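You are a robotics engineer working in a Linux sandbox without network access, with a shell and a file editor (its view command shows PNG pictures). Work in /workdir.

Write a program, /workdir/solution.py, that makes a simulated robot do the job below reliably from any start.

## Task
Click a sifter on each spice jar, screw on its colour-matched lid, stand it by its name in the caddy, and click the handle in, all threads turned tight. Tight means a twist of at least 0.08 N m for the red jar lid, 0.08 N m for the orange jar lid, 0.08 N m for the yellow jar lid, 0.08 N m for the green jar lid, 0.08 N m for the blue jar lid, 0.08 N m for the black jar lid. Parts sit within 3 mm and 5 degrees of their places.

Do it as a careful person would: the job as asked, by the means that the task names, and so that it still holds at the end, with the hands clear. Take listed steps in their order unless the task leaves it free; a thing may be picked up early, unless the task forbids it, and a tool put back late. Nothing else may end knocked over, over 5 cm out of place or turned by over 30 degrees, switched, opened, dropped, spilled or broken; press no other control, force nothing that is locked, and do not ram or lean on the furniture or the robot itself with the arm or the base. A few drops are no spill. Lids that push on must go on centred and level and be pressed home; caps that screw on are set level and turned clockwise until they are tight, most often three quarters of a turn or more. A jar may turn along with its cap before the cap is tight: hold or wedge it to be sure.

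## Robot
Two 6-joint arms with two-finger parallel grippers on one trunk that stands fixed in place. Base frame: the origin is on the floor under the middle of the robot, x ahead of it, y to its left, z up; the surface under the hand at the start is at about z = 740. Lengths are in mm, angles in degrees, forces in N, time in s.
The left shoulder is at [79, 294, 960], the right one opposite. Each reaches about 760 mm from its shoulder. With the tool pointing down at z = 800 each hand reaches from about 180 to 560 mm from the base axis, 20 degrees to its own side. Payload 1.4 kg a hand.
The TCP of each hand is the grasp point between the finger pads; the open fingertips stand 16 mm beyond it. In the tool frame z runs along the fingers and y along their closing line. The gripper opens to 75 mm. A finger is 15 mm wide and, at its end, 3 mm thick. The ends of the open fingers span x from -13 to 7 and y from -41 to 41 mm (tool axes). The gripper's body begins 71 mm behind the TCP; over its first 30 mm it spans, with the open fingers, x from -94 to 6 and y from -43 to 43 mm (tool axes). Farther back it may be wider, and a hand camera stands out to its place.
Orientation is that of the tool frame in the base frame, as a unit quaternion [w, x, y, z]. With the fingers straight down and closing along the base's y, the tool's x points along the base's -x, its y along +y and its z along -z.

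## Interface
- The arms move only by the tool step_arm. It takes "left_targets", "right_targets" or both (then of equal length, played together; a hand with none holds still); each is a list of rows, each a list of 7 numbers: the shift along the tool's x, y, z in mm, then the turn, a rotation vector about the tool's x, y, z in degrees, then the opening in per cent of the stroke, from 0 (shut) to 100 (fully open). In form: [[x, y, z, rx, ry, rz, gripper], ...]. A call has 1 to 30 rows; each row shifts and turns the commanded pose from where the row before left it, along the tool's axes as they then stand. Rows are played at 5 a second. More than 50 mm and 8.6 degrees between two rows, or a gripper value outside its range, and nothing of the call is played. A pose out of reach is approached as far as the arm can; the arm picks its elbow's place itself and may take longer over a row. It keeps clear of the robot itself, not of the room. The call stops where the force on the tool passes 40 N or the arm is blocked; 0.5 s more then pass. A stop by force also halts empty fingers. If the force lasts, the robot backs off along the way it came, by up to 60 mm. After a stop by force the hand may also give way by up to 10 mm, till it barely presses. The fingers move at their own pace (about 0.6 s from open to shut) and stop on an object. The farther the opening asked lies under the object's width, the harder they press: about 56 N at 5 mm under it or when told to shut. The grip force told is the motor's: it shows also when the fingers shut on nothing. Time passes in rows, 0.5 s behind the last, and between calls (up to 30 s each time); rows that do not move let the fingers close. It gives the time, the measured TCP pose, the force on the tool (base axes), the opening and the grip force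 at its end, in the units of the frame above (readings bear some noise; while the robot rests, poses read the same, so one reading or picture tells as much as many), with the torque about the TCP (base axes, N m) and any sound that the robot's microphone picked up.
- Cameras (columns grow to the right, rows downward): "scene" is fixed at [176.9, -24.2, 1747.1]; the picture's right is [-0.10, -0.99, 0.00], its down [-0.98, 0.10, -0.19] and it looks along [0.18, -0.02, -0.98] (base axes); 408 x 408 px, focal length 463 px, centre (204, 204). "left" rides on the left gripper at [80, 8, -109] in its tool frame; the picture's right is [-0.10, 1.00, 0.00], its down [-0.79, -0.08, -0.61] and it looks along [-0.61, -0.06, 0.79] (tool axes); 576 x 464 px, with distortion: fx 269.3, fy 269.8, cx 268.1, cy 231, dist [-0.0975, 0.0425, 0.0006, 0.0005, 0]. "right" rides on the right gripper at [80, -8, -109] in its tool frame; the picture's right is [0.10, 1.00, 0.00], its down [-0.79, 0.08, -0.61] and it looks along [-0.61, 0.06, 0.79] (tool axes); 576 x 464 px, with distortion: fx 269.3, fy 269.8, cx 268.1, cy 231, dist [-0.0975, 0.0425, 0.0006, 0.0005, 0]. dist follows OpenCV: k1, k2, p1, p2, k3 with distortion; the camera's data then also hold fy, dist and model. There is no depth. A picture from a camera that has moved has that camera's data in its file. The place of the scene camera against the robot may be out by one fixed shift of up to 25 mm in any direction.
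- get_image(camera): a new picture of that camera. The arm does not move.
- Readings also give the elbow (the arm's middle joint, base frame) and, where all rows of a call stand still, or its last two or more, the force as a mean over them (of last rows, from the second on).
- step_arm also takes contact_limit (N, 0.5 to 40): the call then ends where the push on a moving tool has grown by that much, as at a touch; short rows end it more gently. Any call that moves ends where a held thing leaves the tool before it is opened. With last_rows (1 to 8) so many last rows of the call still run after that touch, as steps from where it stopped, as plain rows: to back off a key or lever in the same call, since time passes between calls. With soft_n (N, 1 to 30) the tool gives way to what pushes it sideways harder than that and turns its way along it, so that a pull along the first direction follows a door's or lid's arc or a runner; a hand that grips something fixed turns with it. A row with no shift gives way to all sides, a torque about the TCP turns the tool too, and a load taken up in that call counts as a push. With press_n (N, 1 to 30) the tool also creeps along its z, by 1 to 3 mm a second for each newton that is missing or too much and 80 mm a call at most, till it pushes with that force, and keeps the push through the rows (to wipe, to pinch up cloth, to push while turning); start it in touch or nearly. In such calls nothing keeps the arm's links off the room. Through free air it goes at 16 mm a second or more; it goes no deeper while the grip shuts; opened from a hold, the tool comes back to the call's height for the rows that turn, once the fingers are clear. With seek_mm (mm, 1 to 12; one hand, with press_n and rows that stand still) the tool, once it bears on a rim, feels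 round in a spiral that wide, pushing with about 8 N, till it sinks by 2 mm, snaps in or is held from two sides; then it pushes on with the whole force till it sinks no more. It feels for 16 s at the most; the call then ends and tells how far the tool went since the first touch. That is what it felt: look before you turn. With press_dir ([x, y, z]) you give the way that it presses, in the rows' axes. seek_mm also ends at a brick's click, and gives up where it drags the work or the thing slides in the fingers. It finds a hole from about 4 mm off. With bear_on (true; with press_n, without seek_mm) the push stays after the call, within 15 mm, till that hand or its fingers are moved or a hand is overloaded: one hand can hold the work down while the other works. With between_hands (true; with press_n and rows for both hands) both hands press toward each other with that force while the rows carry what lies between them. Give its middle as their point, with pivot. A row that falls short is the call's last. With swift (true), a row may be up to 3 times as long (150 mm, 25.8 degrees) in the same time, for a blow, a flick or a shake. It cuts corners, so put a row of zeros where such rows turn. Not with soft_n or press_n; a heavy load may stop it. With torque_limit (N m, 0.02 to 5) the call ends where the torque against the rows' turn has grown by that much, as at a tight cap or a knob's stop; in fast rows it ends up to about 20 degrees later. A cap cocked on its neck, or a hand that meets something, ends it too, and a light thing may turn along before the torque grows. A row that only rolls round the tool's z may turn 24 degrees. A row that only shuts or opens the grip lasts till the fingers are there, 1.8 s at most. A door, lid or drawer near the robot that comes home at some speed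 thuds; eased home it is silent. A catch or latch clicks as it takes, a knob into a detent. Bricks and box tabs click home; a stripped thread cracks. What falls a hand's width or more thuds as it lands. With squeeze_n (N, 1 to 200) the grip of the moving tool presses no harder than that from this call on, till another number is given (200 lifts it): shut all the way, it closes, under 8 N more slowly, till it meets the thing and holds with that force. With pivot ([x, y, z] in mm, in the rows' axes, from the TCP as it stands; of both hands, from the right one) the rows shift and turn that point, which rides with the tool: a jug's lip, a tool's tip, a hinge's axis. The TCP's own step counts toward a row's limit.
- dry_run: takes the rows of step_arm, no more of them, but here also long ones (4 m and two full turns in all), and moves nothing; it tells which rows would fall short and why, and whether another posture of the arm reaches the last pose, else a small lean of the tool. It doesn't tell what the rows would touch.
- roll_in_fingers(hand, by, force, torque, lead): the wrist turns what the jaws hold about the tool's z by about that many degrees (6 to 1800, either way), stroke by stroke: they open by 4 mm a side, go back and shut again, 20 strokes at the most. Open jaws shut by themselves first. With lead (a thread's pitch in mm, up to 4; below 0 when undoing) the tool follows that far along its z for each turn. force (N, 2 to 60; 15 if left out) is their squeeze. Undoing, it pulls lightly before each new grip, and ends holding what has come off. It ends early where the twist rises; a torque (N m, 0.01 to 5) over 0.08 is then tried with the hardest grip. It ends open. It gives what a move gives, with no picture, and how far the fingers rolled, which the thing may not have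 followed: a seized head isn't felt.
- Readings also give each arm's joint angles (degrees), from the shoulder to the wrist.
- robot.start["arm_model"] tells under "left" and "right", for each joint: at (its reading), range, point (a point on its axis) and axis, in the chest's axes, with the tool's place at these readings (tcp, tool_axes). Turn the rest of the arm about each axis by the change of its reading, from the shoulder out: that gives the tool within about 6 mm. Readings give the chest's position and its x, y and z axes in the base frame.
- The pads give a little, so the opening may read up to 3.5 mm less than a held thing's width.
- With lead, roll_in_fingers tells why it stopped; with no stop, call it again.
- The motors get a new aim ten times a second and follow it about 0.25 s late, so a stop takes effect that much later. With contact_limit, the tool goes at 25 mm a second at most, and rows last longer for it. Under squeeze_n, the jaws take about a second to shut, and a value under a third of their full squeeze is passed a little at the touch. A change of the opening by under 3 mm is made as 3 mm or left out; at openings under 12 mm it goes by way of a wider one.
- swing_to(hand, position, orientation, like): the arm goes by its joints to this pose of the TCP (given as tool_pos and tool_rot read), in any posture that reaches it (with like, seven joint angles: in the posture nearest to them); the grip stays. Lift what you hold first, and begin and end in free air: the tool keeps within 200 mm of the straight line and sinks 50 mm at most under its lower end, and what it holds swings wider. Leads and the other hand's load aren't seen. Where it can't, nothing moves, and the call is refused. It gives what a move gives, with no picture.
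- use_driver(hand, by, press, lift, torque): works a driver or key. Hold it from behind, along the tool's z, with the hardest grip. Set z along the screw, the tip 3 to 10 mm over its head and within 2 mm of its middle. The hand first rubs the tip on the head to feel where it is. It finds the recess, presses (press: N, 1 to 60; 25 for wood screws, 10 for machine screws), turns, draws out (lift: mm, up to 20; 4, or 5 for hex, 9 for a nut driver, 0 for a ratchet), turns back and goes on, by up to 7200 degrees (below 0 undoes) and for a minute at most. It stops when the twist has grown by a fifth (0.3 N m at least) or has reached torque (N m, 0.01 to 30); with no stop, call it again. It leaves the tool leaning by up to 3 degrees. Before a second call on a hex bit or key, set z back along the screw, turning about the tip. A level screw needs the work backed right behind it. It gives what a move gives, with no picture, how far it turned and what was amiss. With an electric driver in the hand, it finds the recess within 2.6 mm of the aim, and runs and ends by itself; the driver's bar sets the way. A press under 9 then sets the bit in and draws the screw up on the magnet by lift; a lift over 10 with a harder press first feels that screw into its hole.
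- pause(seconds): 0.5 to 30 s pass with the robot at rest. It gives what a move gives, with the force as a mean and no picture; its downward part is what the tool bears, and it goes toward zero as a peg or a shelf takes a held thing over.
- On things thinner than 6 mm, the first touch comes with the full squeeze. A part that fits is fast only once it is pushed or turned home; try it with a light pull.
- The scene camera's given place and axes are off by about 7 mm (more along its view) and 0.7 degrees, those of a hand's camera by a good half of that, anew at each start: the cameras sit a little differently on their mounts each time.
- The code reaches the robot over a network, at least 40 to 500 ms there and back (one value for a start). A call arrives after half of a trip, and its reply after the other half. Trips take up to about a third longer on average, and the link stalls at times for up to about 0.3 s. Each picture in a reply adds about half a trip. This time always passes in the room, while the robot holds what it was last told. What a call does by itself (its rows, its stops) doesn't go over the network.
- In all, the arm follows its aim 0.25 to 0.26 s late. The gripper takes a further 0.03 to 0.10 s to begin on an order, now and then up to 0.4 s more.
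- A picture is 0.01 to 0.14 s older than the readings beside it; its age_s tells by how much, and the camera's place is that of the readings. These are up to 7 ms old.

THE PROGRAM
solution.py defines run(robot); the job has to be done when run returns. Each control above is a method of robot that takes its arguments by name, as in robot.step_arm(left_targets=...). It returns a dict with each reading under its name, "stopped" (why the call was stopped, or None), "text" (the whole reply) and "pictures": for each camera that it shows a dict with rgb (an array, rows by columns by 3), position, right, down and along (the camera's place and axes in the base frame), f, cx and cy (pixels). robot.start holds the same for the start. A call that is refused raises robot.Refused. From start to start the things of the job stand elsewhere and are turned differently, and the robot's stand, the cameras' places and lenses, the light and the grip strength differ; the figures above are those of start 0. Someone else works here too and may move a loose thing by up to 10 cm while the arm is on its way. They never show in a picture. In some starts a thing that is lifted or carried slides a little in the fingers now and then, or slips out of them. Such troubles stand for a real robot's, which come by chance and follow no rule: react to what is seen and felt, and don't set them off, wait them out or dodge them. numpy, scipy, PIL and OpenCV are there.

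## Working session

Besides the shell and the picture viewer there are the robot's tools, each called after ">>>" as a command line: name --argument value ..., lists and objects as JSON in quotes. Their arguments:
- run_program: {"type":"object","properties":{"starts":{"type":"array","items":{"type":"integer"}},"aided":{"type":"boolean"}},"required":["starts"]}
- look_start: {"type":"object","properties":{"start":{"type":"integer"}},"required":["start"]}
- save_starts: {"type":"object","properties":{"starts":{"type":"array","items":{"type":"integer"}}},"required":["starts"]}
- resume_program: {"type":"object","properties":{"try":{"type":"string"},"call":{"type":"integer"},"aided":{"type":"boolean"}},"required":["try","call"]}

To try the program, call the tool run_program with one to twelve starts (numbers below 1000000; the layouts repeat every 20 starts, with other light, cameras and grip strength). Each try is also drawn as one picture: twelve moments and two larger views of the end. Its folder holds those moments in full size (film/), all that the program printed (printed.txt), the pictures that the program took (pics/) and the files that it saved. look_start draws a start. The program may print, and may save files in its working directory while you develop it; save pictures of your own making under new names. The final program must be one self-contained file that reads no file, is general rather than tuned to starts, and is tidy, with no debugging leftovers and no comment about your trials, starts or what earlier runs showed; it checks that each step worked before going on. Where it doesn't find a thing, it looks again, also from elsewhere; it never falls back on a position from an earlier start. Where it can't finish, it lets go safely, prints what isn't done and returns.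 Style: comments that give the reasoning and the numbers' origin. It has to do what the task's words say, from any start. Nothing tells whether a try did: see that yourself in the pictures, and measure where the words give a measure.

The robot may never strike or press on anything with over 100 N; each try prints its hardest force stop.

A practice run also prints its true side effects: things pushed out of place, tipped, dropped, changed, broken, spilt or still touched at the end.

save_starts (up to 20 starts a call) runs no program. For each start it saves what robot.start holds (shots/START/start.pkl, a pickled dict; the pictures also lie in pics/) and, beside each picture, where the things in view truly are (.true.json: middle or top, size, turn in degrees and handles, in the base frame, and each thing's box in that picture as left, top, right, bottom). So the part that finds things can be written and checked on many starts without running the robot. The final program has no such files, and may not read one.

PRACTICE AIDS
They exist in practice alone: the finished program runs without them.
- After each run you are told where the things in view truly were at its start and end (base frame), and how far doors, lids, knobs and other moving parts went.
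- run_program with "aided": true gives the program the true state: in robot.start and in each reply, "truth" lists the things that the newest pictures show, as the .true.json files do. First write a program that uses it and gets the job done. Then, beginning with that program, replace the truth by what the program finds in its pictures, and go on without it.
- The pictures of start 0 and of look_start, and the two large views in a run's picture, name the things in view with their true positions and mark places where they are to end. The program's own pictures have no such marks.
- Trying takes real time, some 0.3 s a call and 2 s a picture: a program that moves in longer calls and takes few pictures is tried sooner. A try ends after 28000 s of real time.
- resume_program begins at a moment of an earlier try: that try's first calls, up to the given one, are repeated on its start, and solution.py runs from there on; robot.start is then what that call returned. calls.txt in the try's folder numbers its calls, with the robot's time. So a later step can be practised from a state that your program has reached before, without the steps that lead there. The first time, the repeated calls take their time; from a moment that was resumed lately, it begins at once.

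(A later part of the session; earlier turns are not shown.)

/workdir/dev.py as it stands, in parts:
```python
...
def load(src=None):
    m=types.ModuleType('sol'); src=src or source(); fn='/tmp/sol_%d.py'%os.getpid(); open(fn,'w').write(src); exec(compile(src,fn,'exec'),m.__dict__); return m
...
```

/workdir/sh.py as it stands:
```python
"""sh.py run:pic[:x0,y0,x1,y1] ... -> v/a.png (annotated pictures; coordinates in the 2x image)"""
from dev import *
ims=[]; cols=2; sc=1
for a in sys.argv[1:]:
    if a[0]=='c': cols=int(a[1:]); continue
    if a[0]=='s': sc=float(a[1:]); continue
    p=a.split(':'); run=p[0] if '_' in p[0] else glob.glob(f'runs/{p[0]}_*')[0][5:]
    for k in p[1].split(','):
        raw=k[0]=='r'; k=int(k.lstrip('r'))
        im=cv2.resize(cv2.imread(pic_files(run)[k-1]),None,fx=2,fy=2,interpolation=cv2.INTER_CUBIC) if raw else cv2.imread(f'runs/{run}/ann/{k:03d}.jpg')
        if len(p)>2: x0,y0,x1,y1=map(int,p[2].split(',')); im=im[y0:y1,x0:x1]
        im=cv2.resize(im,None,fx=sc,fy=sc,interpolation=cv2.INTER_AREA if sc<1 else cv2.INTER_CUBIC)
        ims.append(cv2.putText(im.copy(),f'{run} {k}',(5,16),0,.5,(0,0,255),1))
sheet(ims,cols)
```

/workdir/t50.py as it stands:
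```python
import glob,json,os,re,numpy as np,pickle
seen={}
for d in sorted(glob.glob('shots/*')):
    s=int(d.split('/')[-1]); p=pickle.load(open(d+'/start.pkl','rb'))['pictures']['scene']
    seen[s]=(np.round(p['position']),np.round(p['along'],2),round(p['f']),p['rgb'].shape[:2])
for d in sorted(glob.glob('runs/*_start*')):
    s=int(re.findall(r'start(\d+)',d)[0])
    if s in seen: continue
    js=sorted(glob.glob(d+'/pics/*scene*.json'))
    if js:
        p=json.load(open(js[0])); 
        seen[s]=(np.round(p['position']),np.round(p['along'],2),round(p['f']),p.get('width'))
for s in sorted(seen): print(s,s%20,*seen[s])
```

>>> save_starts --starts '[1000,1001,1002,1003,1004,1005,1006,1007,1008,1009,1010,1011,1012,1013,1014,1015,1016,1017,1018,1019]'

```text
shots/1000: start.pkl, pics/000_scene.true.json, pics/000_right.true.json, pics/000_left.true.json
shots/1001: start.pkl, pics/000_scene.true.json, pics/000_right.true.json, pics/000_left.true.json
shots/1002: start.pkl, pics/000_scene.true.json, pics/000_right.true.json, pics/000_left.true.json
shots/1003: start.pkl, pics/000_scene.true.json, pics/000_right.true.json, pics/000_left.true.json
shots/1004: start.pkl, pics/000_scene.true.json, pics/000_right.true.json, pics/000_left.true.json
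shots/1005: start.pkl, pics/000_scene.true.json, pics/000_right.true.json, pics/000_left.true.json
shots/1006: start.pkl, pics/000_scene.true.json, pics/000_right.true.json, pics/000_left.true.json
shots/1007: start.pkl, pics/000_scene.true.json, pics/000_right.true.json, pics/000_left.true.json
shots/1008: start.pkl, pics/000_scene.true.json, pics/000_right.true.json, pics/000_left.true.json
shots/1009: start.pkl, pics/000_scene.true.json, pics/000_right.true.json, pics/000_left.true.json
shots/1010: start.pkl, pics/000_scene.true.json, pics/000_right.true.json, pics/000_left.true.json
shots/1011: start.pkl, pics/000_scene.true.json, pics/000_right.true.json, pics/000_left.true.json
shots/1012: start.pkl, pics/000_scene.true.json, pics/000_right.true.json, pics/000_left.true.json
shots/1013: start.pkl, pics/000_scene.true.json, pics/000_right.true.json, pics/000_left.true.json
shots/1014: start.pkl, pics/000_scene.true.json, pics/000_right.true.json, pics/000_left.true.json
shots/1015: start.pkl, pics/000_scene.true.json, pics/000_right.true.json, pics/000_left.true.json
shots/1016: start.pkl, pics/000_scene.true.json, pics/000_right.true.json, pics/000_left.true.json
shots/1017: start.pkl, pics/000_scene.true.json, pics/000_right.true.json, pics/000_left.true.json
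shots/1018: start.pkl, pics/000_scene.true.json, pics/000_right.true.json, pics/000_left.true.json
shots/1019: start.pkl, pics/000_scene.true.json, pics/000_right.true.json, pics/000_left.true.json
```

>>> save_starts --starts '[1020,1021,1022,1023,1024,1025,1026,1027,1028,1029,1030,1031,1032,1033,1034,1035,1036,1037,1038,1039]'

```text
shots/1020: start.pkl, pics/000_scene.true.json, pics/000_right.true.json, pics/000_left.true.json
shots/1021: start.pkl, pics/000_scene.true.json, pics/000_right.true.json, pics/000_left.true.json
shots/1022: start.pkl, pics/000_scene.true.json, pics/000_right.true.json, pics/000_left.true.json
shots/1023: start.pkl, pics/000_scene.true.json, pics/000_right.true.json, pics/000_left.true.json
shots/1024: start.pkl, pics/000_scene.true.json, pics/000_right.true.json, pics/000_left.true.json
shots/1025: start.pkl, pics/000_scene.true.json, pics/000_right.true.json, pics/000_left.true.json
shots/1026: start.pkl, pics/000_scene.true.json, pics/000_right.true.json, pics/000_left.true.json
shots/1027: start.pkl, pics/000_scene.true.json, pics/000_right.true.json, pics/000_left.true.json
shots/1028: start.pkl, pics/000_scene.true.json, pics/000_right.true.json, pics/000_left.true.json
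shots/1029: start.pkl, pics/000_scene.true.json, pics/000_right.true.json, pics/000_left.true.json
shots/1030: start.pkl, pics/000_scene.true.json, pics/000_right.true.json, pics/000_left.true.json
shots/1031: start.pkl, pics/000_scene.true.json, pics/000_right.true.json, pics/000_left.true.json
shots/1032: start.pkl, pics/000_scene.true.json, pics/000_right.true.json, pics/000_left.true.json
shots/1033: start.pkl, pics/000_scene.true.json, pics/000_right.true.json, pics/000_left.true.json
shots/1034: start.pkl, pics/000_scene.true.json, pics/000_right.true.json, pics/000_left.true.json
shots/1035: start.pkl, pics/000_scene.true.json, pics/000_right.true.json, pics/000_left.true.json
shots/1036: start.pkl, pics/000_scene.true.json, pics/000_right.true.json, pics/000_left.true.json
shots/1037: start.pkl, pics/000_scene.true.json, pics/000_right.true.json, pics/000_left.true.json
shots/1038: start.pkl, pics/000_scene.true.json, pics/000_right.true.json, pics/000_left.true.json
shots/1039: start.pkl, pics/000_scene.true.json, pics/000_right.true.json, pics/000_left.true.json
```

>>> save_starts --starts '[1040,1041,1042,1043,1044,1045,1046,1047,1048,1049,1050,1051,1052,1053,1054,1055,1056,1057,1058,1059]'

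```text
shots/1040: start.pkl, pics/000_scene.true.json, pics/000_right.true.json, pics/000_left.true.json
shots/1041: start.pkl, pics/000_scene.true.json, pics/000_right.true.json, pics/000_left.true.json
shots/1042: start.pkl, pics/000_scene.true.json, pics/000_right.true.json, pics/000_left.true.json
shots/1043: start.pkl, pics/000_scene.true.json, pics/000_right.true.json, pics/000_left.true.json
shots/1044: start.pkl, pics/000_scene.true.json, pics/000_right.true.json, pics/000_left.true.json
shots/1045: start.pkl, pics/000_scene.true.json, pics/000_right.true.json, pics/000_left.true.json
shots/1046: start.pkl, pics/000_scene.true.json, pics/000_right.true.json, pics/000_left.true.json
shots/1047: start.pkl, pics/000_scene.true.json, pics/000_right.true.json, pics/000_left.true.json
shots/1048: start.pkl, pics/000_scene.true.json, pics/000_right.true.json, pics/000_left.true.json
shots/1049: start.pkl, pics/000_scene.true.json, pics/000_right.true.json, pics/000_left.true.json
shots/1050: start.pkl, pics/000_scene.true.json, pics/000_right.true.json, pics/000_left.true.json
shots/1051: start.pkl, pics/000_scene.true.json, pics/000_right.true.json, pics/000_left.true.json
shots/1052: start.pkl, pics/000_scene.true.json, pics/000_right.true.json, pics/000_left.true.json
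shots/1053: start.pkl, pics/000_scene.true.json, pics/000_right.true.json, pics/000_left.true.json
shots/1054: start.pkl, pics/000_scene.true.json, pics/000_right.true.json, pics/000_left.true.json
shots/1055: start.pkl, pics/000_scene.true.json, pics/000_right.true.json, pics/000_left.true.json
shots/1056: start.pkl, pics/000_scene.true.json, pics/000_right.true.json, pics/000_left.true.json
shots/1057: start.pkl, pics/000_scene.true.json, pics/000_right.true.json, pics/000_left.true.json
shots/1058: start.pkl, pics/000_scene.true.json, pics/000_right.true.json, pics/000_left.true.json
shots/1059: start.pkl, pics/000_scene.true.json, pics/000_right.true.json, pics/000_left.true.json
```

>>> save_starts --starts '[1060,1061,1062,1063,1064,1065,1066,1067,1068,1069,1070,1071,1072,1073,1074,1075,1076,1077,1078,1079]'

```text
shots/1060: start.pkl, pics/000_scene.true.json, pics/000_right.true.json, pics/000_left.true.json
shots/1061: start.pkl, pics/000_scene.true.json, pics/000_right.true.json, pics/000_left.true.json
shots/1062: start.pkl, pics/000_scene.true.json, pics/000_right.true.json, pics/000_left.true.json
shots/1063: start.pkl, pics/000_scene.true.json, pics/000_right.true.json, pics/000_left.true.json
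shots/1064: start.pkl, pics/000_scene.true.json, pics/000_right.true.json, pics/000_left.true.json
shots/1065: start.pkl, pics/000_scene.true.json, pics/000_right.true.json, pics/000_left.true.json
shots/1066: start.pkl, pics/000_scene.true.json, pics/000_right.true.json, pics/000_left.true.json
shots/1067: start.pkl, pics/000_scene.true.json, pics/000_right.true.json, pics/000_left.true.json
shots/1068: start.pkl, pics/000_scene.true.json, pics/000_right.true.json, pics/000_left.true.json
shots/1069: start.pkl, pics/000_scene.true.json, pics/000_right.true.json, pics/000_left.true.json
shots/1070: start.pkl, pics/000_scene.true.json, pics/000_right.true.json, pics/000_left.true.json
shots/1071: start.pkl, pics/000_scene.true.json, pics/000_right.true.json, pics/000_left.true.json
shots/1072: start.pkl, pics/000_scene.true.json, pics/000_right.true.json, pics/000_left.true.json
shots/1073: start.pkl, pics/000_scene.true.json, pics/000_right.true.json, pics/000_left.true.json
shots/1074: start.pkl, pics/000_scene.true.json, pics/000_right.true.json, pics/000_left.true.json
shots/1075: start.pkl, pics/000_scene.true.json, pics/000_right.true.json, pics/000_left.true.json
shots/1076: start.pkl, pics/000_scene.true.json, pics/000_right.true.json, pics/000_left.true.json
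shots/1077: start.pkl, pics/000_scene.true.json, pics/000_right.true.json, pics/000_left.true.json
shots/1078: start.pkl, pics/000_scene.true.json, pics/000_right.true.json, pics/000_left.true.json
shots/1079: start.pkl, pics/000_scene.true.json, pics/000_right.true.json, pics/000_left.true.json
```

>>> save_starts --starts '[1080,1081,1082,1083,1084,1085,1086,1087,1088,1089,1090,1091,1092,1093,1094,1095,1096,1097,1098,1099]'

```text
shots/1080: start.pkl, pics/000_scene.true.json, pics/000_right.true.json, pics/000_left.true.json
shots/1081: start.pkl, pics/000_scene.true.json, pics/000_right.true.json, pics/000_left.true.json
shots/1082: start.pkl, pics/000_scene.true.json, pics/000_right.true.json, pics/000_left.true.json
shots/1083: start.pkl, pics/000_scene.true.json, pics/000_right.true.json, pics/000_left.true.json
shots/1084: start.pkl, pics/000_scene.true.json, pics/000_right.true.json, pics/000_left.true.json
shots/1085: start.pkl, pics/000_scene.true.json, pics/000_right.true.json, pics/000_left.true.json
shots/1086: start.pkl, pics/000_scene.true.json, pics/000_right.true.json, pics/000_left.true.json
shots/1087: start.pkl, pics/000_scene.true.json, pics/000_right.true.json, pics/000_left.true.json
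shots/1088: start.pkl, pics/000_scene.true.json, pics/000_right.true.json, pics/000_left.true.json
shots/1089: start.pkl, pics/000_scene.true.json, pics/000_right.true.json, pics/000_left.true.json
shots/1090: start.pkl, pics/000_scene.true.json, pics/000_right.true.json, pics/000_left.true.json
shots/1091: start.pkl, pics/000_scene.true.json, pics/000_right.true.json, pics/000_left.true.json
shots/1092: start.pkl, pics/000_scene.true.json, pics/000_right.true.json, pics/000_left.true.json
shots/1093: start.pkl, pics/000_scene.true.json, pics/000_right.true.json, pics/000_left.true.json
shots/1094: start.pkl, pics/000_scene.true.json, pics/000_right.true.json, pics/000_left.true.json
shots/1095: start.pkl, pics/000_scene.true.json, pics/000_right.true.json, pics/000_left.true.json
shots/1096: start.pkl, pics/000_scene.true.json, pics/000_right.true.json, pics/000_left.true.json
shots/1097: start.pkl, pics/000_scene.true.json, pics/000_right.true.json, pics/000_left.true.json
shots/1098: start.pkl, pics/000_scene.true.json, pics/000_right.true.json, pics/000_left.true.json
shots/1099: start.pkl, pics/000_scene.true.json, pics/000_right.true.json, pics/000_left.true.json
```

```bash
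cd /workdir && python t50.py | awk '$1>=1000' | python -c "
import sys,re
for l in sys.stdin:
    v=[float(x) for x in re.findall(r'-?\d+\.?\d*',l)]
    if v[7]>-0.89 or v[4]<1660: print(l,end='')
"
```

```text
(no output)
```

```bash
cd /workdir && cat > t51.py <<'E'
import glob,json,os,re,numpy as np,pickle
from scipy.spatial.transform import Rotation as Ro
rows={}
for d in sorted(glob.glob('shots/*')):
    s=int(d.split('/')[-1]); st=pickle.load(open(d+'/start.pkl','rb')); r={}
    p=st['pictures']['scene']; r['scene pos']=p['position']; r['scene along']=p['along']; r['scene f']=[p['f']]; r['scene shape']=p['rgb'].shape[:2]; r['scene dist']=p.get('dist',[0]*5)
    r['scene mean']=p['rgb'].mean((0,1))
    for h in 'left','right':
        p=st['pictures'][h]; q=st[h+'_tool_rot']; R=Ro.from_quat([*q[1:],q[0]]).as_matrix()
        r[h+' cam']=R.T@(np.array(p['position'])-st[h+'_tool_pos']); r[h+' along']=R.T@np.array(p['along']); r[h+' f']=[p['f'],p['cx'],p['cy']]; r[h+' shape']=p['rgb'].shape[:2]; r[h+' dist']=p['dist']
        r[h+' pos']=st[h+'_tool_pos']; r[h+' mean']=p['rgb'].mean((0,1)); r[h+' z']=R[:,2]; r[h+' w']=[st[h+'_grip_width']]
    r['chest']=st['chest position']
    tr=json.load(open(d+'/pics/000_scene.true.json')); tr=tr['things'] if isinstance(tr,dict) else tr
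    rows[s]=r
ss=list(rows)
np.set_printoptions(precision=2,suppress=True)
for k in rows[0]:
    a=np.array([rows[s][k] for s in ss],float); print(k,a.min(0),a.max(0))
print(st.keys())
E
python t51.py
```

```text
scene pos [ -98.6 -490.1 1681. ] [ 530.9  228.6 2108.5]
scene along [-0.08 -0.32 -1.  ] [ 0.42  0.41 -0.9 ]
scene f [330.9] [560.5]
scene shape [408. 408.] [408. 408.]
scene dist [0. 0. 0. 0. 0.] [0. 0. 0. 0. 0.]
scene mean [100.88  95.51  85.02] [168.4  150.96 135.43]
left cam [  79.01    7.1  -109.79] [  81.9     8.7  -107.76]
left along [-0.61 -0.06  0.79] [-0.61 -0.06  0.79]
left f [269.3 268.1 231. ] [269.3 268.1 231. ]
left shape [464. 576.] [464. 576.]
left dist [-0.1   0.04  0.    0.    0.  ] [-0.1   0.04  0.    0.    0.  ]
left pos [246.6  58.6 957.8] [ 363.7  461.8 1031.9]
left mean [114.49 107.86  91.55] [176.27 166.7  149.57]
left z [-0.02 -0.02 -1.  ] [ 0.02  0.02 -1.  ]
left w [74.9] [75.2]
right cam [  78.04   -8.84 -110.37] [  81.87   -6.6  -107.68]
right along [-0.61  0.06  0.79] [-0.61  0.06  0.79]
right f [269.3 268.1 231. ] [269.3 268.1 231. ]
right shape [464. 576.] [464. 576.]
right dist [-0.1   0.04  0.    0.    0.  ] [-0.1   0.04  0.    0.    0.  ]
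right pos [ 246.8 -481.2  958.4] [ 372.3    7.8 1030. ]
right mean [106.45  93.14  75.58] [181.51 162.93 144.53]
right z [-0.02 -0.02 -1.  ] [ 0.02  0.01 -1.  ]
right w [74.9] [75.2]
chest [ -0.4  -0.2 959.8] [  0.3   0.3 960.3]
dict_keys(['stopped', 'text', 'clock', 'left_tool_pos', 'left_tool_rot', 'left_ft_force', 'left_torque', 'left_grip_width', 'left_grip_force', 'left_joint angles', 'left_elbow', 'right_tool_pos', 'right_tool_rot', 'right_ft_force', 'right_torque', 'right_grip_width', 'right_grip_force', 'right_joint angles', 'right_elbow', 'chest position', 'chest axes', 'pictures', 'arm_model'])
```

```bash
cd /workdir && cat src/a_geom.py src/c_arm.py; ls runs | grep -E "start78|start200"
```

```text
"""Fill a spice caddy: a sifter and the matching lid on each jar, each jar by its name, the handle clicked in.

The arms are soft and read their pose some millimetres and degrees wrong, while the parts fit to about a
millimetre. So nothing is done blind. The things are found by their colours, their outlines are fitted to every
picture, and one Kalman filter estimates their places together with the errors of both arms and all cameras.

The work is a loop: pick the next step that the present state allows, do it, and check it by sight, by the
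fingers' width, by how deep a part sank, by its click or by its twist. A step that fails raises Setback; the
hands are then freed, what has moved or fallen is looked for, and the loop plans anew.

Lengths are in mm, angles in degrees, forces in N and torques in N m, in the base frame unless said otherwise.
"""
import collections
import contextlib
import itertools

import cv2
import numpy as np
from scipy import ndimage

SIDE = {"left": 1, "right": -1}
TABLE = 740.0
PLATE_EDGE, PLATE_TOP = 164.0, 860.0    # the robot's own base plate
UP = np.array([0.0, 0.0, 1.0])
DOWN = np.diag([-1.0, 1.0, -1.0])       # the tool's axes with the fingers straight down


# --------------------------------------------------------------------------
# Poses: 4 x 4 matrices, mm and degrees
# --------------------------------------------------------------------------

def rot(vector):
    return cv2.Rodrigues(np.radians(np.asarray(vector, float)))[0]


def rotvec(matrix):
    """Rotation vector of a matrix, exact for tiny turns too."""
    skew = np.array([matrix[2, 1] - matrix[1, 2], matrix[0, 2] - matrix[2, 0],
                     matrix[1, 0] - matrix[0, 1]]) / 2
    sine, cosine = np.linalg.norm(skew), (np.trace(matrix) - 1) / 2
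    if cosine < -0.9:
        return np.degrees(cv2.Rodrigues(np.ascontiguousarray(matrix))[0].ravel())
    return np.degrees(skew * (np.arctan2(sine, cosine) / sine if sine > 1e-12 else 1))


def frame(position=(0, 0, 0), turn=(0, 0, 0)):
    pose = np.eye(4)
    pose[:3, :3] = turn if np.ndim(turn) == 2 else rot(turn)
    pose[:3, 3] = position
    return pose


def inverse(pose):
    return frame(-pose[:3, :3].T @ pose[:3, 3], pose[:3, :3].T)


def carry(pose, points):
    return np.asarray(points, float) @ pose[:3, :3].T + pose[:3, 3]


def shifted(pose, shift):
    return frame(shift) @ pose


def raised(pose, height):
    return shifted(pose, UP * height)


def twist(start, end):
    """Shift and turn from one pose to another, in base axes."""
    return np.r_[end[:3, 3] - start[:3, 3], rotvec(end[:3, :3] @ start[:3, :3].T)]


def nudged(pose, step):
    return frame(pose[:3, 3] + step[:3], rot(step[3:]) @ pose[:3, :3])


def line(start, end, mm=25.0, degrees=7.0):
    """Evenly spaced poses after start, up to and including end."""
    step = twist(start, end)
    count = int(max(1, np.ceil(np.linalg.norm(step[:3]) / mm),
                    np.ceil(np.linalg.norm(step[3:]) / degrees)))
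    return [nudged(start, step * (i + 1) / count) for i in range(count)]


def pointing(position, heading=0.0, pitch=0.0, lean=0.0):
    """Tool pose: fingers down, leaned to the left, pitched forward, turned to heading."""
    return frame(position, rot([0, 0, heading]) @ rot([0, -pitch, 0]) @ rot([lean, 0, 0]) @ DOWN)


def attitude(pose):
    """Heading, pitch and lean of a tool pose."""
    turn = pose[:3, :3] @ DOWN
    return np.degrees([np.arctan2(turn[1, 0], turn[0, 0]), np.arcsin(np.clip(turn[2, 0], -1, 1)),
                       np.arctan2(turn[2, 1], turn[2, 2])])


def level(heading, length=1.0):
    return length * np.array([np.cos(np.radians(heading)), np.sin(np.radians(heading)), 0])


def bearing(vector):
    return np.degrees(np.arctan2(vector[1], vector[0]))


def wrapped(angle, period=360.0):
    return (angle + period / 2) % period - period / 2


def lean_of(pose):
    return np.degrees(np.arccos(np.clip(pose[2, 2], -1, 1)))


def apart(a, b):
    """Distance in the table's plane between two poses or points."""
    a, b = (np.asarray(v)[:2, 3] if np.ndim(v) == 2 else np.asarray(v)[:2] for v in (a, b))
    return float(np.linalg.norm(a - b))


def distances(places, point):
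    return np.linalg.norm(places[..., :2] - point[:2], axis=-1)


# --------------------------------------------------------------------------
# The arm's nominal geometry: robot.start["arm_model"] turned to zero angles
# --------------------------------------------------------------------------

JOINT_RANGE = np.array([[-148, 173], [-88, 118], [2, 175], [-88, 88], [2, 178], [-118, 118]], float)
UPPER_ARM, FOREARM, WRIST = 264.0, np.hypot(60, 245), 74.0
ELBOW_BEND = np.arctan2(60, 245)            # the forearm is cranked by 60 mm
TCP_FROM_WRIST = np.array([44.0, 0.0, 166.3])
# Link, centre of mass (x, inward, z at zero angles) and kg: rough figures, which only
# shape how the sag varies with posture; its size is estimated from the pictures.
MASSES = ((1, (80, 0, 1092), 1.47), (2, (40, 0, 1370), 0.98), (3, (20, 0, 1520), 0.47),
          (4, (20, 0, 1543), 0.4), (5, (20, 70, 1543), 0.7))


class Chain:
    def __init__(self, hand):
        side = self.side = SIDE[hand]
        self.foot = np.array([60.0, 300.0 * side, 960.0])
        self.points = np.array([[x, 300 * side, z] for x, z in (
            (60, 919), (80, 960), (80, 1224), (20, 1469), (20, 1543), (20, 1543))], float)
        self.axes = np.array([[0, 0, -side], [0, 1, 0], [0, 1, 0], [0, 1, 0],
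                              [-side, 0, 0], [0, 1, 0]], float)
        self.home = frame([64, 133.7 * side, 1543],
                          np.array([[1, 0, 0], [0, 0, -side], [0, side, 0]], float))

    def links(self, q):
        pose, poses = np.eye(4), []
        for point, axis, angle in zip(self.points, self.axes, q):
            turn = rot(axis * angle)
            pose = pose @ frame(point - turn @ point, turn)
            poses.append(pose)
        return poses

    def tool(self, q):
        return self.links(q)[-1] @ self.home

    def joint_lines(self, q):
        """A point on each joint's axis and its direction, and the links' poses."""
        links = self.links(q)
        points = np.array([carry(pose, p) for pose, p in zip(links, self.points)])
        axes = np.array([pose[:3, :3] @ a for pose, a in zip(links, self.axes)])
        return points, axes, links

    def torques(self, q, force, point):
        """Joint torques (N m) that a force at a point gives."""
        points, axes, _ = self.joint_lines(q)
        return (axes * np.cross((point - points) / 1000, force)).sum(1)

    def gravity(self, q):
        points, axes, links = self.joint_lines(q)
        total = np.zeros(6)
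        for link, (x, inward, z), mass in MASSES:
            arm = (carry(links[link], [x, (300 - inward) * self.side, z]) - points) / 1000
            total[:link + 1] += (9.81 * mass * (axes[:, 1] * arm[:, 0] - axes[:, 0] * arm[:, 1]))[:link + 1]
        return total

    def polar(self, pose):
        """Distance and bearing from the arm's foot, height, heading against that bearing, pitch
        and lean. Blending these moves the hand as the arm likes it and keeps a load upright."""
        swing = bearing(pose[:3, 3] - self.foot)
        heading, pitch, lean = attitude(pose)
        return np.array([apart(pose, self.foot), swing, pose[2, 3], wrapped(heading - swing), pitch, lean])

    def unpolar(self, values):
        out, swing, height, heading, pitch, lean = values
        return pointing([*(self.foot + level(swing, out))[:2], height], swing + heading, pitch, lean)

    def solve(self, pose):
        """Joint angles (elbow up) for a tool pose, or None where it is too far."""
        turn = pose[:3, :3]
        wrist = pose[:3, 3] - turn @ TCP_FROM_WRIST - self.foot
        swing = np.arctan2(wrist[1], wrist[0])
        ahead = np.array([np.cos(swing), np.sin(swing), 0])
        aside = np.array([-ahead[1], ahead[0], 0])
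        fingers = turn[:, 2]
        pitch = np.arctan2(fingers @ ahead, fingers[2]) % (2 * np.pi)
        out = wrist @ ahead - 20 - WRIST * np.sin(pitch)
        high = wrist[2] - WRIST * np.cos(pitch)
        cosine = (out ** 2 + high ** 2 - UPPER_ARM ** 2 - FOREARM ** 2) / (2 * UPPER_ARM * FOREARM)
        if abs(cosine) > 1:
            return None
        bend = np.arccos(cosine)
        shoulder = np.arctan2(out, high) - np.arctan2(FOREARM * np.sin(bend), UPPER_ARM + FOREARM * cosine)
        elbow = bend + ELBOW_BEND
        pitch_axis = np.cos(pitch) * ahead - np.sin(pitch) * UP
        roll = np.arctan2(pitch_axis @ turn[:, 1], pitch_axis @ turn[:, 0])
        return np.degrees([-self.side * swing, shoulder, elbow, pitch - shoulder - elbow,
                           np.pi / 2 + self.side * np.arcsin(np.clip(fingers @ aside, -1, 1)),
                           self.side * roll])


def slack(q, limits):
    """Degrees to the nearest joint limit. An elbow 13 degrees from straight counts as one, at half
    weight: straighter, it gains under 4 mm of reach, and the controller's force reckoning runs wild."""
    if q is None:
        return -90.0
    return min((q - limits[:, 0]).min(), (limits[:, 1] - q).min(), (q[2] - np.degrees(ELBOW_BEND) - 13) / 2)


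# --------------------------------------------------------------------------
# An arm: where its hand truly is, and how to get it somewhere
# --------------------------------------------------------------------------

class Setback(Exception):
    """A step did not work; the caller looks again and tries anew."""


STROKE = 75.0
BITE = np.array([-1.0, 0.0, 8.0])       # the point of the pads that a thing's axis runs through
PLAY = np.array([0.07, 0.04, 0.04, 0.06, 0.08, 0.08])       # degrees left unexplained, per joint
# The joints give like springs (degrees per N m): 80 N m/rad in the arm, 10 in the wrist.
GIVE = np.degrees(1 / np.array([80.0, 80.0, 80.0, 10.0, 10.0, 10.0]))
FRICTION = np.array([0.27, 0.22, 0.18, 0.35, 0.37, 0.40])   # degrees a joint rests short of its aim,
LOAD_FRICTION = np.array([0, 0.06, 0.06, 0, 0, 0])          # and more for each N m of weight on it,
STICKING = np.array([0.08, 0.1, 0.08, 0.12, 0.2, 0.2])      # and how much that scatters
DROOP = np.array([0, -0.1, -0.08, 0, 0, 0])                 # degrees to aim high, whichever way it goes


def eased(rows):
    """Shares of a way for each row, slow at both ends."""
    count = int(np.ceil(1.3 * rows)) + 1
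    return (1 - np.cos(np.pi * np.arange(1, count + 1) / count)) / 2


class Arm:
    """The readings come from the motors. The true pose follows from them through a shifted,
    tilted foot, a zero error in each joint, sag under gravity and the gears' backlash."""

    def __init__(self, robot, hand, belief):
        self.robot, self.hand, self.belief = robot, hand, belief
        self.chain = Chain(hand)
        self.foot = belief.add([8, 6, 4, 0.6, 0.8, 0.01], [0, 0, 0, 0, -0.8, 0])
        self.zero = belief.add([0.5, 0.5, 0.5, 2.2, 2.2, 2.2])
        self.sag = belief.add([0, 0.02, 0.02, 0.08, 0.15, 0.15], [0, 0.04, 0.025, 0.26, 0.2, 0.2])
        self.backlash = belief.add([0.06] * 6, 0.13)
        self.play = belief.add(PLAY)
        self.index = np.r_[self.foot, self.zero, self.sag, self.backlash, self.play]
        self.mount = belief.add([3.5] * 3 + [0.25] * 3)
        side = SIDE[hand]
        right, along = np.array([-0.0975 * side, 0.9952, 0]), np.array([-0.609, -0.0597 * side, 0.7909])
        self.camera_mount = given_pose({"position": [80, 8 * side, -109.4], "right": right,
                                        "down": np.cross(along, right), "along": along})
        self.reading_bias = np.zeros(3)
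        self.lift = 0.0                 # N upward, on a load; below zero while it presses down
        self.lift_point = np.zeros(3)   # where, in the tool frame
        self.trailing = np.zeros(6)     # -1 to 1: where each link lies in its backlash
        self.q = self.chain.solve(self.read_pose(robot.start))
        self.note(robot.start)
        self.note_picture(robot.start["pictures"][hand])
        self.aim, self.aim_is_sure = self.chain.tool(self.q), True
        self.friction, self.droop, self.limits = FRICTION, DROOP, JOINT_RANGE.copy()
        self.opening = 100.0
        self.held, self.held_width = None, 0.0
        self.fumbles = 0                # how often it has tried to get rid of its load after a setback
        self.parked = False
        self.other = None               # the other arm
        self.heard = ""
        self.fingers = Thing(belief, "fingers")
        self.fingers.put(np.eye(4), np.zeros(6), self)
        self.finger_sightings = 0

    # ---- where it is

    def read_pose(self, reply):
        w, x, y, z = reply[self.hand + "_tool_rot"]
        sine = np.linalg.norm([x, y, z])
        turn = np.degrees(2 * np.arctan2(sine, w)) * np.array([x, y, z]) / max(sine, 1e-9)
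        return frame(np.array(reply[self.hand + "_tool_pos"]) - self.reading_bias, turn)

    def set_angles(self, q):
        if q is not None:
            moved = np.abs(q - self.q)
            self.trailing = np.clip(self.trailing - (q - self.q) * (moved > 0.1) / 0.15, -1, 1)
            self.belief.fade(self.play, np.exp(-moved / 2 - moved.max() / 40), PLAY)
            self.q = q
        self.load = self.chain.gravity(self.q) - self.effort(self.q)

    def effort(self, q):
        """The joint torques that the lift takes."""
        if not self.lift:
            return np.zeros(6)
        return self.chain.torques(q, self.lift * UP, carry(self.chain.tool(q), self.lift_point))

    def note(self, reply):
        self.reply = reply
        self.width = reply[self.hand + "_grip_width"]
        self.force = np.array(reply.get(self.hand + "_mean force", reply[self.hand + "_ft_force"]))
        self.twist = reply[self.hand + "_torque"][2]
        self.set_angles(self.chain.solve(self.read_pose(reply)))

    def note_picture(self, picture):
        """A picture's camera data give the read pose with more digits than the readings do."""
        pose = given_pose(picture) @ inverse(self.camera_mount)
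        error = np.clip(self.read_pose(self.reply)[:3, 3] - pose[:3, 3], -1, 1)
        self.reading_bias = self.reading_bias + error * (0.3 if self.reading_bias.any() else 1)
        self.set_angles(self.chain.solve(pose))

    def joint_error(self, values, load, trailing):
        weighed = np.tanh(load / 0.1)       # 0.1 N m of weight takes up the backlash
        side = weighed + (1 - np.abs(weighed)) * trailing
        return values[self.zero] + values[self.sag] * load + values[self.backlash] * side + values[self.play]

    def footing(self, values):
        step = values[self.foot]
        return frame(self.chain.foot + step[:3], step[3:]) @ frame(-self.chain.foot)

    def pose(self, values=None):
        values = self.belief.mean if values is None else values
        q = self.q + self.joint_error(values, self.load, self.trailing)
        return self.footing(values) @ self.chain.tool(q)

    def camera_in_hand(self, values=None):
        values = self.belief.mean if values is None else values
        return nudged(self.camera_mount, values[self.mount])

    def camera(self, values=None):
        return self.pose(values) @ self.camera_in_hand(values)

    def angles_for(self, pose, trailing=0.0):
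        """The readings at which the hand truly has this pose, or None."""
        values = self.belief.mean
        q = self.chain.solve(inverse(self.footing(values)) @ pose)
        if q is None:
            return None
        return q - self.joint_error(values, self.chain.gravity(q) - self.effort(q), trailing)

    def slack_at(self, pose):
        values = self.belief.mean
        q = self.chain.solve(inverse(self.footing(values)) @ pose)
        return slack(None if q is None else q - values[self.zero], self.limits)

    def reachable(self, pose):
        """High up, the wrist can't point straight down far out: the pose tipped outward as needed."""
        across = level(bearing(pose[:3, 3] - self.chain.foot) - 90)
        for tip in np.arange(0, 25, 1.5):
            tipped = nudged(pose, np.r_[0, 0, 0, across * tip])
            if self.slack_at(tipped) >= 2.5:
                return tipped
        return None

    # ---- moving

    def send(self, aims, rest=0, **options):
        """Play aims (joint readings) as rows. Rows are steps, so the aim is kept track of here,
        rounded as the controller rounds them; else the two would drift apart by millimetres."""
        rows, pose = [], self.aim
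        for aim in aims:
            for point in line(pose, self.chain.tool(aim), 49, 8.5):
                step = inverse(pose) @ point
                shift, turn = step[:3, 3].round(1), rotvec(step[:3, :3]).round(2)
                rows.append([*shift.tolist(), *turn.tolist(), self.opening])
                pose = pose @ frame(shift, turn)
        rows += [[0.0] * 6 + [self.opening]] * rest
        for first in range(0, len(rows), 30):
            reply = self.robot.step_arm(**{self.hand + "_targets": rows[first:first + 30]}, **options)
            self.note(reply)
            self.heard += str(reply.get("heard", ""))
            self.aim_is_sure &= "out of reach" not in reply["text"]
            if reply["stopped"]:
                self.fix_aim()
                self.other.aim_is_sure = False      # a stop takes back the aims of both arms
                raise Setback(f"the {self.hand} arm {reply['stopped'].split(';')[0]}")
        self.aim = pose

    def fix_aim(self):
        """After a stop or a pose out of reach, the aim is known only roughly; a swing to where
        the hand is sets it anew."""
        position, orientation, like = (self.reply[self.hand + name] for name in
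                                       ("_tool_pos", "_tool_rot", "_joint angles"))
        self.aim, self.aim_is_sure = self.read_pose(self.reply), False
        with contextlib.suppress(self.robot.Refused):
            self.note(self.robot.swing_to(hand=self.hand, position=position, orientation=orientation, like=like))
            self.aim_is_sure = True

    def angles_along(self, poses):
        path, last, trailing = [], self.q, self.trailing
        for pose in poses:
            q = self.angles_for(pose, trailing)
            if slack(q, self.limits) < 0.5:
                raise Setback(f"out of the {self.hand} arm's reach")
            trailing = np.clip(trailing - (q - last) / 0.3, -1, 1)
            last = self.angles_for(pose, trailing)
            path.append(last)
        return path

    def aim_for(self, q, way):
        """Beyond the joint angles by what each joint gives under the lift, and ahead by its friction."""
        friction = self.friction + LOAD_FRICTION * np.abs(self.chain.gravity(q))
        return q + GIVE * self.effort(q) + self.droop + way * friction

    def follow(self, path, rest=0):
        """Run through joint angles; returns which way each joint went last, and how far it is past its goal."""
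        start, anchor, way, aims = self.q, self.q, np.zeros(6), []
        for q in path:
            moving = np.abs(q - anchor) > 0.08
            way = np.where(moving, np.sign(q - anchor), way)
            anchor = np.where(moving, q, anchor)
            aims.append(self.aim_for(anchor, way))
        self.send(aims, rest)
        return way * (np.abs(self.q - start) > 0.5), self.q - anchor

    def glide(self, poses, rest=0):
        """Follow poses in free air, and learn a little from where the joints come to rest."""
        if not self.aim_is_sure:
            self.fix_aim()
        way, past = self.follow(self.angles_along(poses), rest)
        if poses and np.linalg.norm(self.miss(poses[-1], np.zeros(3))) > 20:
            # A joint that stays degrees short near the end of its range has met a stop there.
            stopped = (past[:, None] * [1, -1] > 3) & (np.abs(self.limits - self.q[:, None]) < 18)
            self.limits = np.where(stopped, self.q[:, None] + [-2, 2], self.limits)
            raise Setback(f"the {self.hand} arm didn't get to where it was sent")
        past = np.clip(past, -0.5, 0.5) * (way != 0)
        self.friction = self.friction - 0.06 * way * past
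        self.droop = self.droop - 0.06 * past

    def slide(self, goal, mm=20.0):
        """A straight move that starts and ends gently, at about mm a row."""
        start = self.pose()
        step = twist(start, goal)
        rows = max(np.linalg.norm(step[:3]) / mm, np.linalg.norm(step[3:]) / 5)
        self.glide([nudged(start, step * share) for share in eased(rows)])

    def steer(self, goal, point, mm=2.0, rest=0):
        """A short, exact move of a point of the hand. A joint that moves at all sticks and slips
        by a tenth of a degree or two, so only those move that gain more than this puts at risk."""
        wanted = self.angles_along([goal])[0] - self.q
        points, axes, _ = self.chain.joint_lines(self.q)
        lever = np.radians(np.cross(axes, carry(self.chain.tool(self.q), point) - points))
        effect = np.hstack([lever * [1, 1, 0.5], axes * 0.7]).T     # a degree weighs 0.7 mm
        risk = (effect ** 2).sum(0) * STICKING ** 2
        options = []
        for moving in itertools.product((0, 1), repeat=6):
            step = np.linalg.lstsq(effect * moving, effect @ wanted, rcond=None)[0]
            options.append((np.sum((effect @ (wanted - step)) ** 2) + risk @ moving, step))
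        step = min(options, key=lambda option: option[0])[1]
        count = int(np.linalg.norm(step @ lever) / mm) + 2
        self.follow([self.q + step * (i + 1) / count for i in range(count)], rest)

    def miss(self, goal, point):
        return carry(self.pose(), point) - carry(goal, point)

    def settle(self, goal, point, within, tries):
        """Correct the hand until this point of it is sideways within so many mm of its goal;
        returns what is left."""
        for tried in itertools.count():
            miss = self.miss(goal, point)
            if tried == tries or np.hypot(*miss[:2]) < within and abs(miss[2]) < 2 * within:
                return np.hypot(*miss[:2])
            self.steer(goal, point, rest=1)

    def bear(self, poses, forces, point, rest=0):
        """Hold these poses while pushing down with these forces at a point of the hand."""
        aims, last, self.lift_point = [], self.q, point
        for pose, force in zip(poses, forces):
            self.lift = -force
            q = self.angles_for(pose)
            if slack(q, self.limits) < 0.5:
                raise Setback(f"out of the {self.hand} arm's reach")
            aims.append(self.aim_for(q, np.clip((q - last) / 0.5, -1, 1)))
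            last = q
        self.send(aims, rest)

    def ease_off(self, pose):
        """Take a push back; else the hand would dive when the fingers open."""
        if self.lift < 0:
            self.bear([pose] * 4, -self.lift * np.array([0.65, 0.35, 0.1, 0]), self.lift_point)

    def pushing_aim(self, pose, force):
        """Where the aim lies while the hand pushes down with this force."""
        q = self.chain.solve(pose)
        return self.chain.tool(q + GIVE * self.chain.torques(q, -force * UP, pose[:3, 3]))

    def has_clicked(self):
        return "snap" in self.heard or "click" in self.heard

    def take(self, thing, weight):
        self.held, self.held_width, self.lift = thing, self.width, weight
        self.lift_point = thing.local()[:3, 3] if thing else np.zeros(3)

    def still_holds(self):
        return self.width > self.held_width - 5

    def allow_slide(self, mm):
        """Between flat pads a load can slide and turn in their plane only; the handle's round bar can also roll."""
        held, is_handle = self.held, self.held.kind == "handle"
        self.belief.loosen(held.index, mm * np.array([0.7, 0.05, 0.7, 0.05, 0.05, 0.05]))
        held.may_turn([0, 1, 0], BITE, mm * (0.3 if is_handle else 1.0))
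        held.may_turn(held.local()[:3, 0], BITE, mm * is_handle)

    def open_to(self, width):
        """Takes effect with the next rows."""
        self.opening = float(np.clip(100 * width / STROKE, 0, 100))

    def grip(self, width, **options):
        self.open_to(width)
        self.send([], rest=1, **options)
021_start78
032_start200
```

```bash
cd /workdir && ls runs/032_start200/film runs/032_start200/pics | head -40; python sh.py c3 s0.62 032_start200:2,6,7,10,13 021_start78:1
```

```text
runs/032_start200/film:
00_0s.png
01_9s.png
02_15s.png
03_22s.png
04_31s.png
05_44s.png
06_52s.png
07_66s.png
08_71s.png
09_72s.png
10_89s.png
11_93s.png

runs/032_start200/pics:
000_left.json
000_left.png
000_right.json
000_right.png
000_scene.json
000_scene.png
004_scene.json
004_scene.png
007_left.json
007_left.png
010_left.json
010_left.png
012_left.json
012_left.png
015_left.json
015_left.png
018_left.json
018_left.png
022_right.json
022_right.png
025_right.json
025_right.png
027_right.json
027_right.png
030_right.json
```

View /workdir/v/a.png

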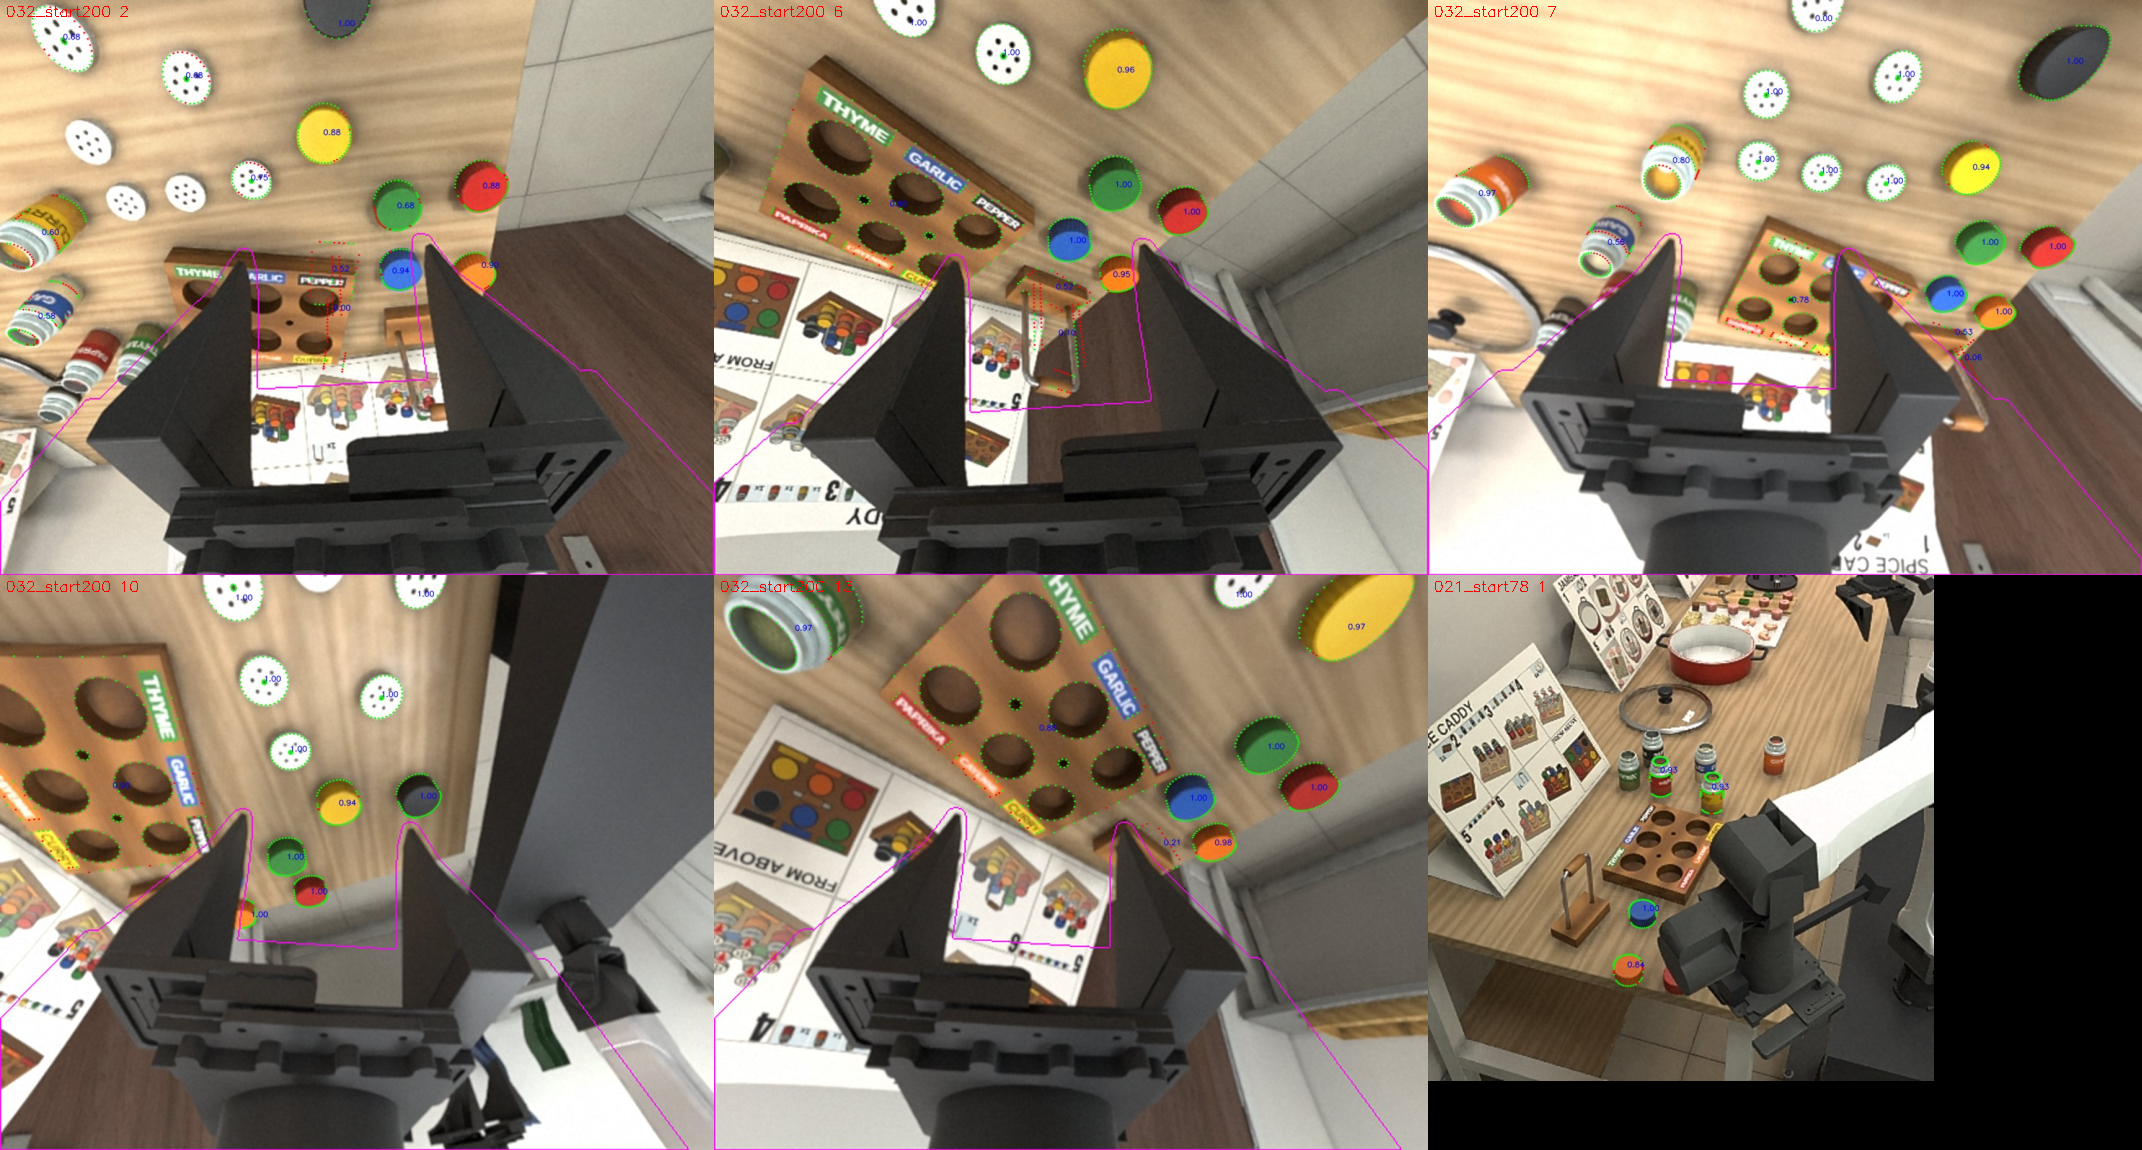

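>>> look_start --start 200

```text
clock: 0.0
left_tool_pos: [286.9, 170.4, 1029.5]
left_tool_rot: [0.001, 0.002, 1.0, -0.005]
left_ft_force: [-0.9, -0.4, -0.1]
left_torque: [-0.01, -0.01, -0.03]
left_grip_width: 75.0
left_grip_force: 0.1
left_joint angles: [25.3, 6.8, 0.0, 86.1, 86.7, 89.5, 25.1]
left_elbow: [106.1, 278.0, 1222.1]
right_tool_pos: [268.5, -69.8, 1015.0]
right_tool_rot: [0.012, -0.002, 1.0, 0.006]
right_ft_force: [0.8, -0.6, 0.3]
right_torque: [-0.03, -0.01, 0.03]
right_grip_width: 75.0
right_grip_force: 0.0
right_joint angles: [42.6, 14.5, 0.0, 80.0, 84.0, 90.4, 42.4]
right_elbow: [123.0, -242.0, 1216.0]
chest position: [-0.0, 0.1, 960.0]
chest axes: [[1.0, 0.0, 0.0], [0.0, 1.0, 0.0], [0.0, 0.0, 1.0]]
pictures: runs/038_start200/pics/000_scene.png, runs/038_start200/pics/000_right.png, runs/038_start200/pics/000_left.png
```

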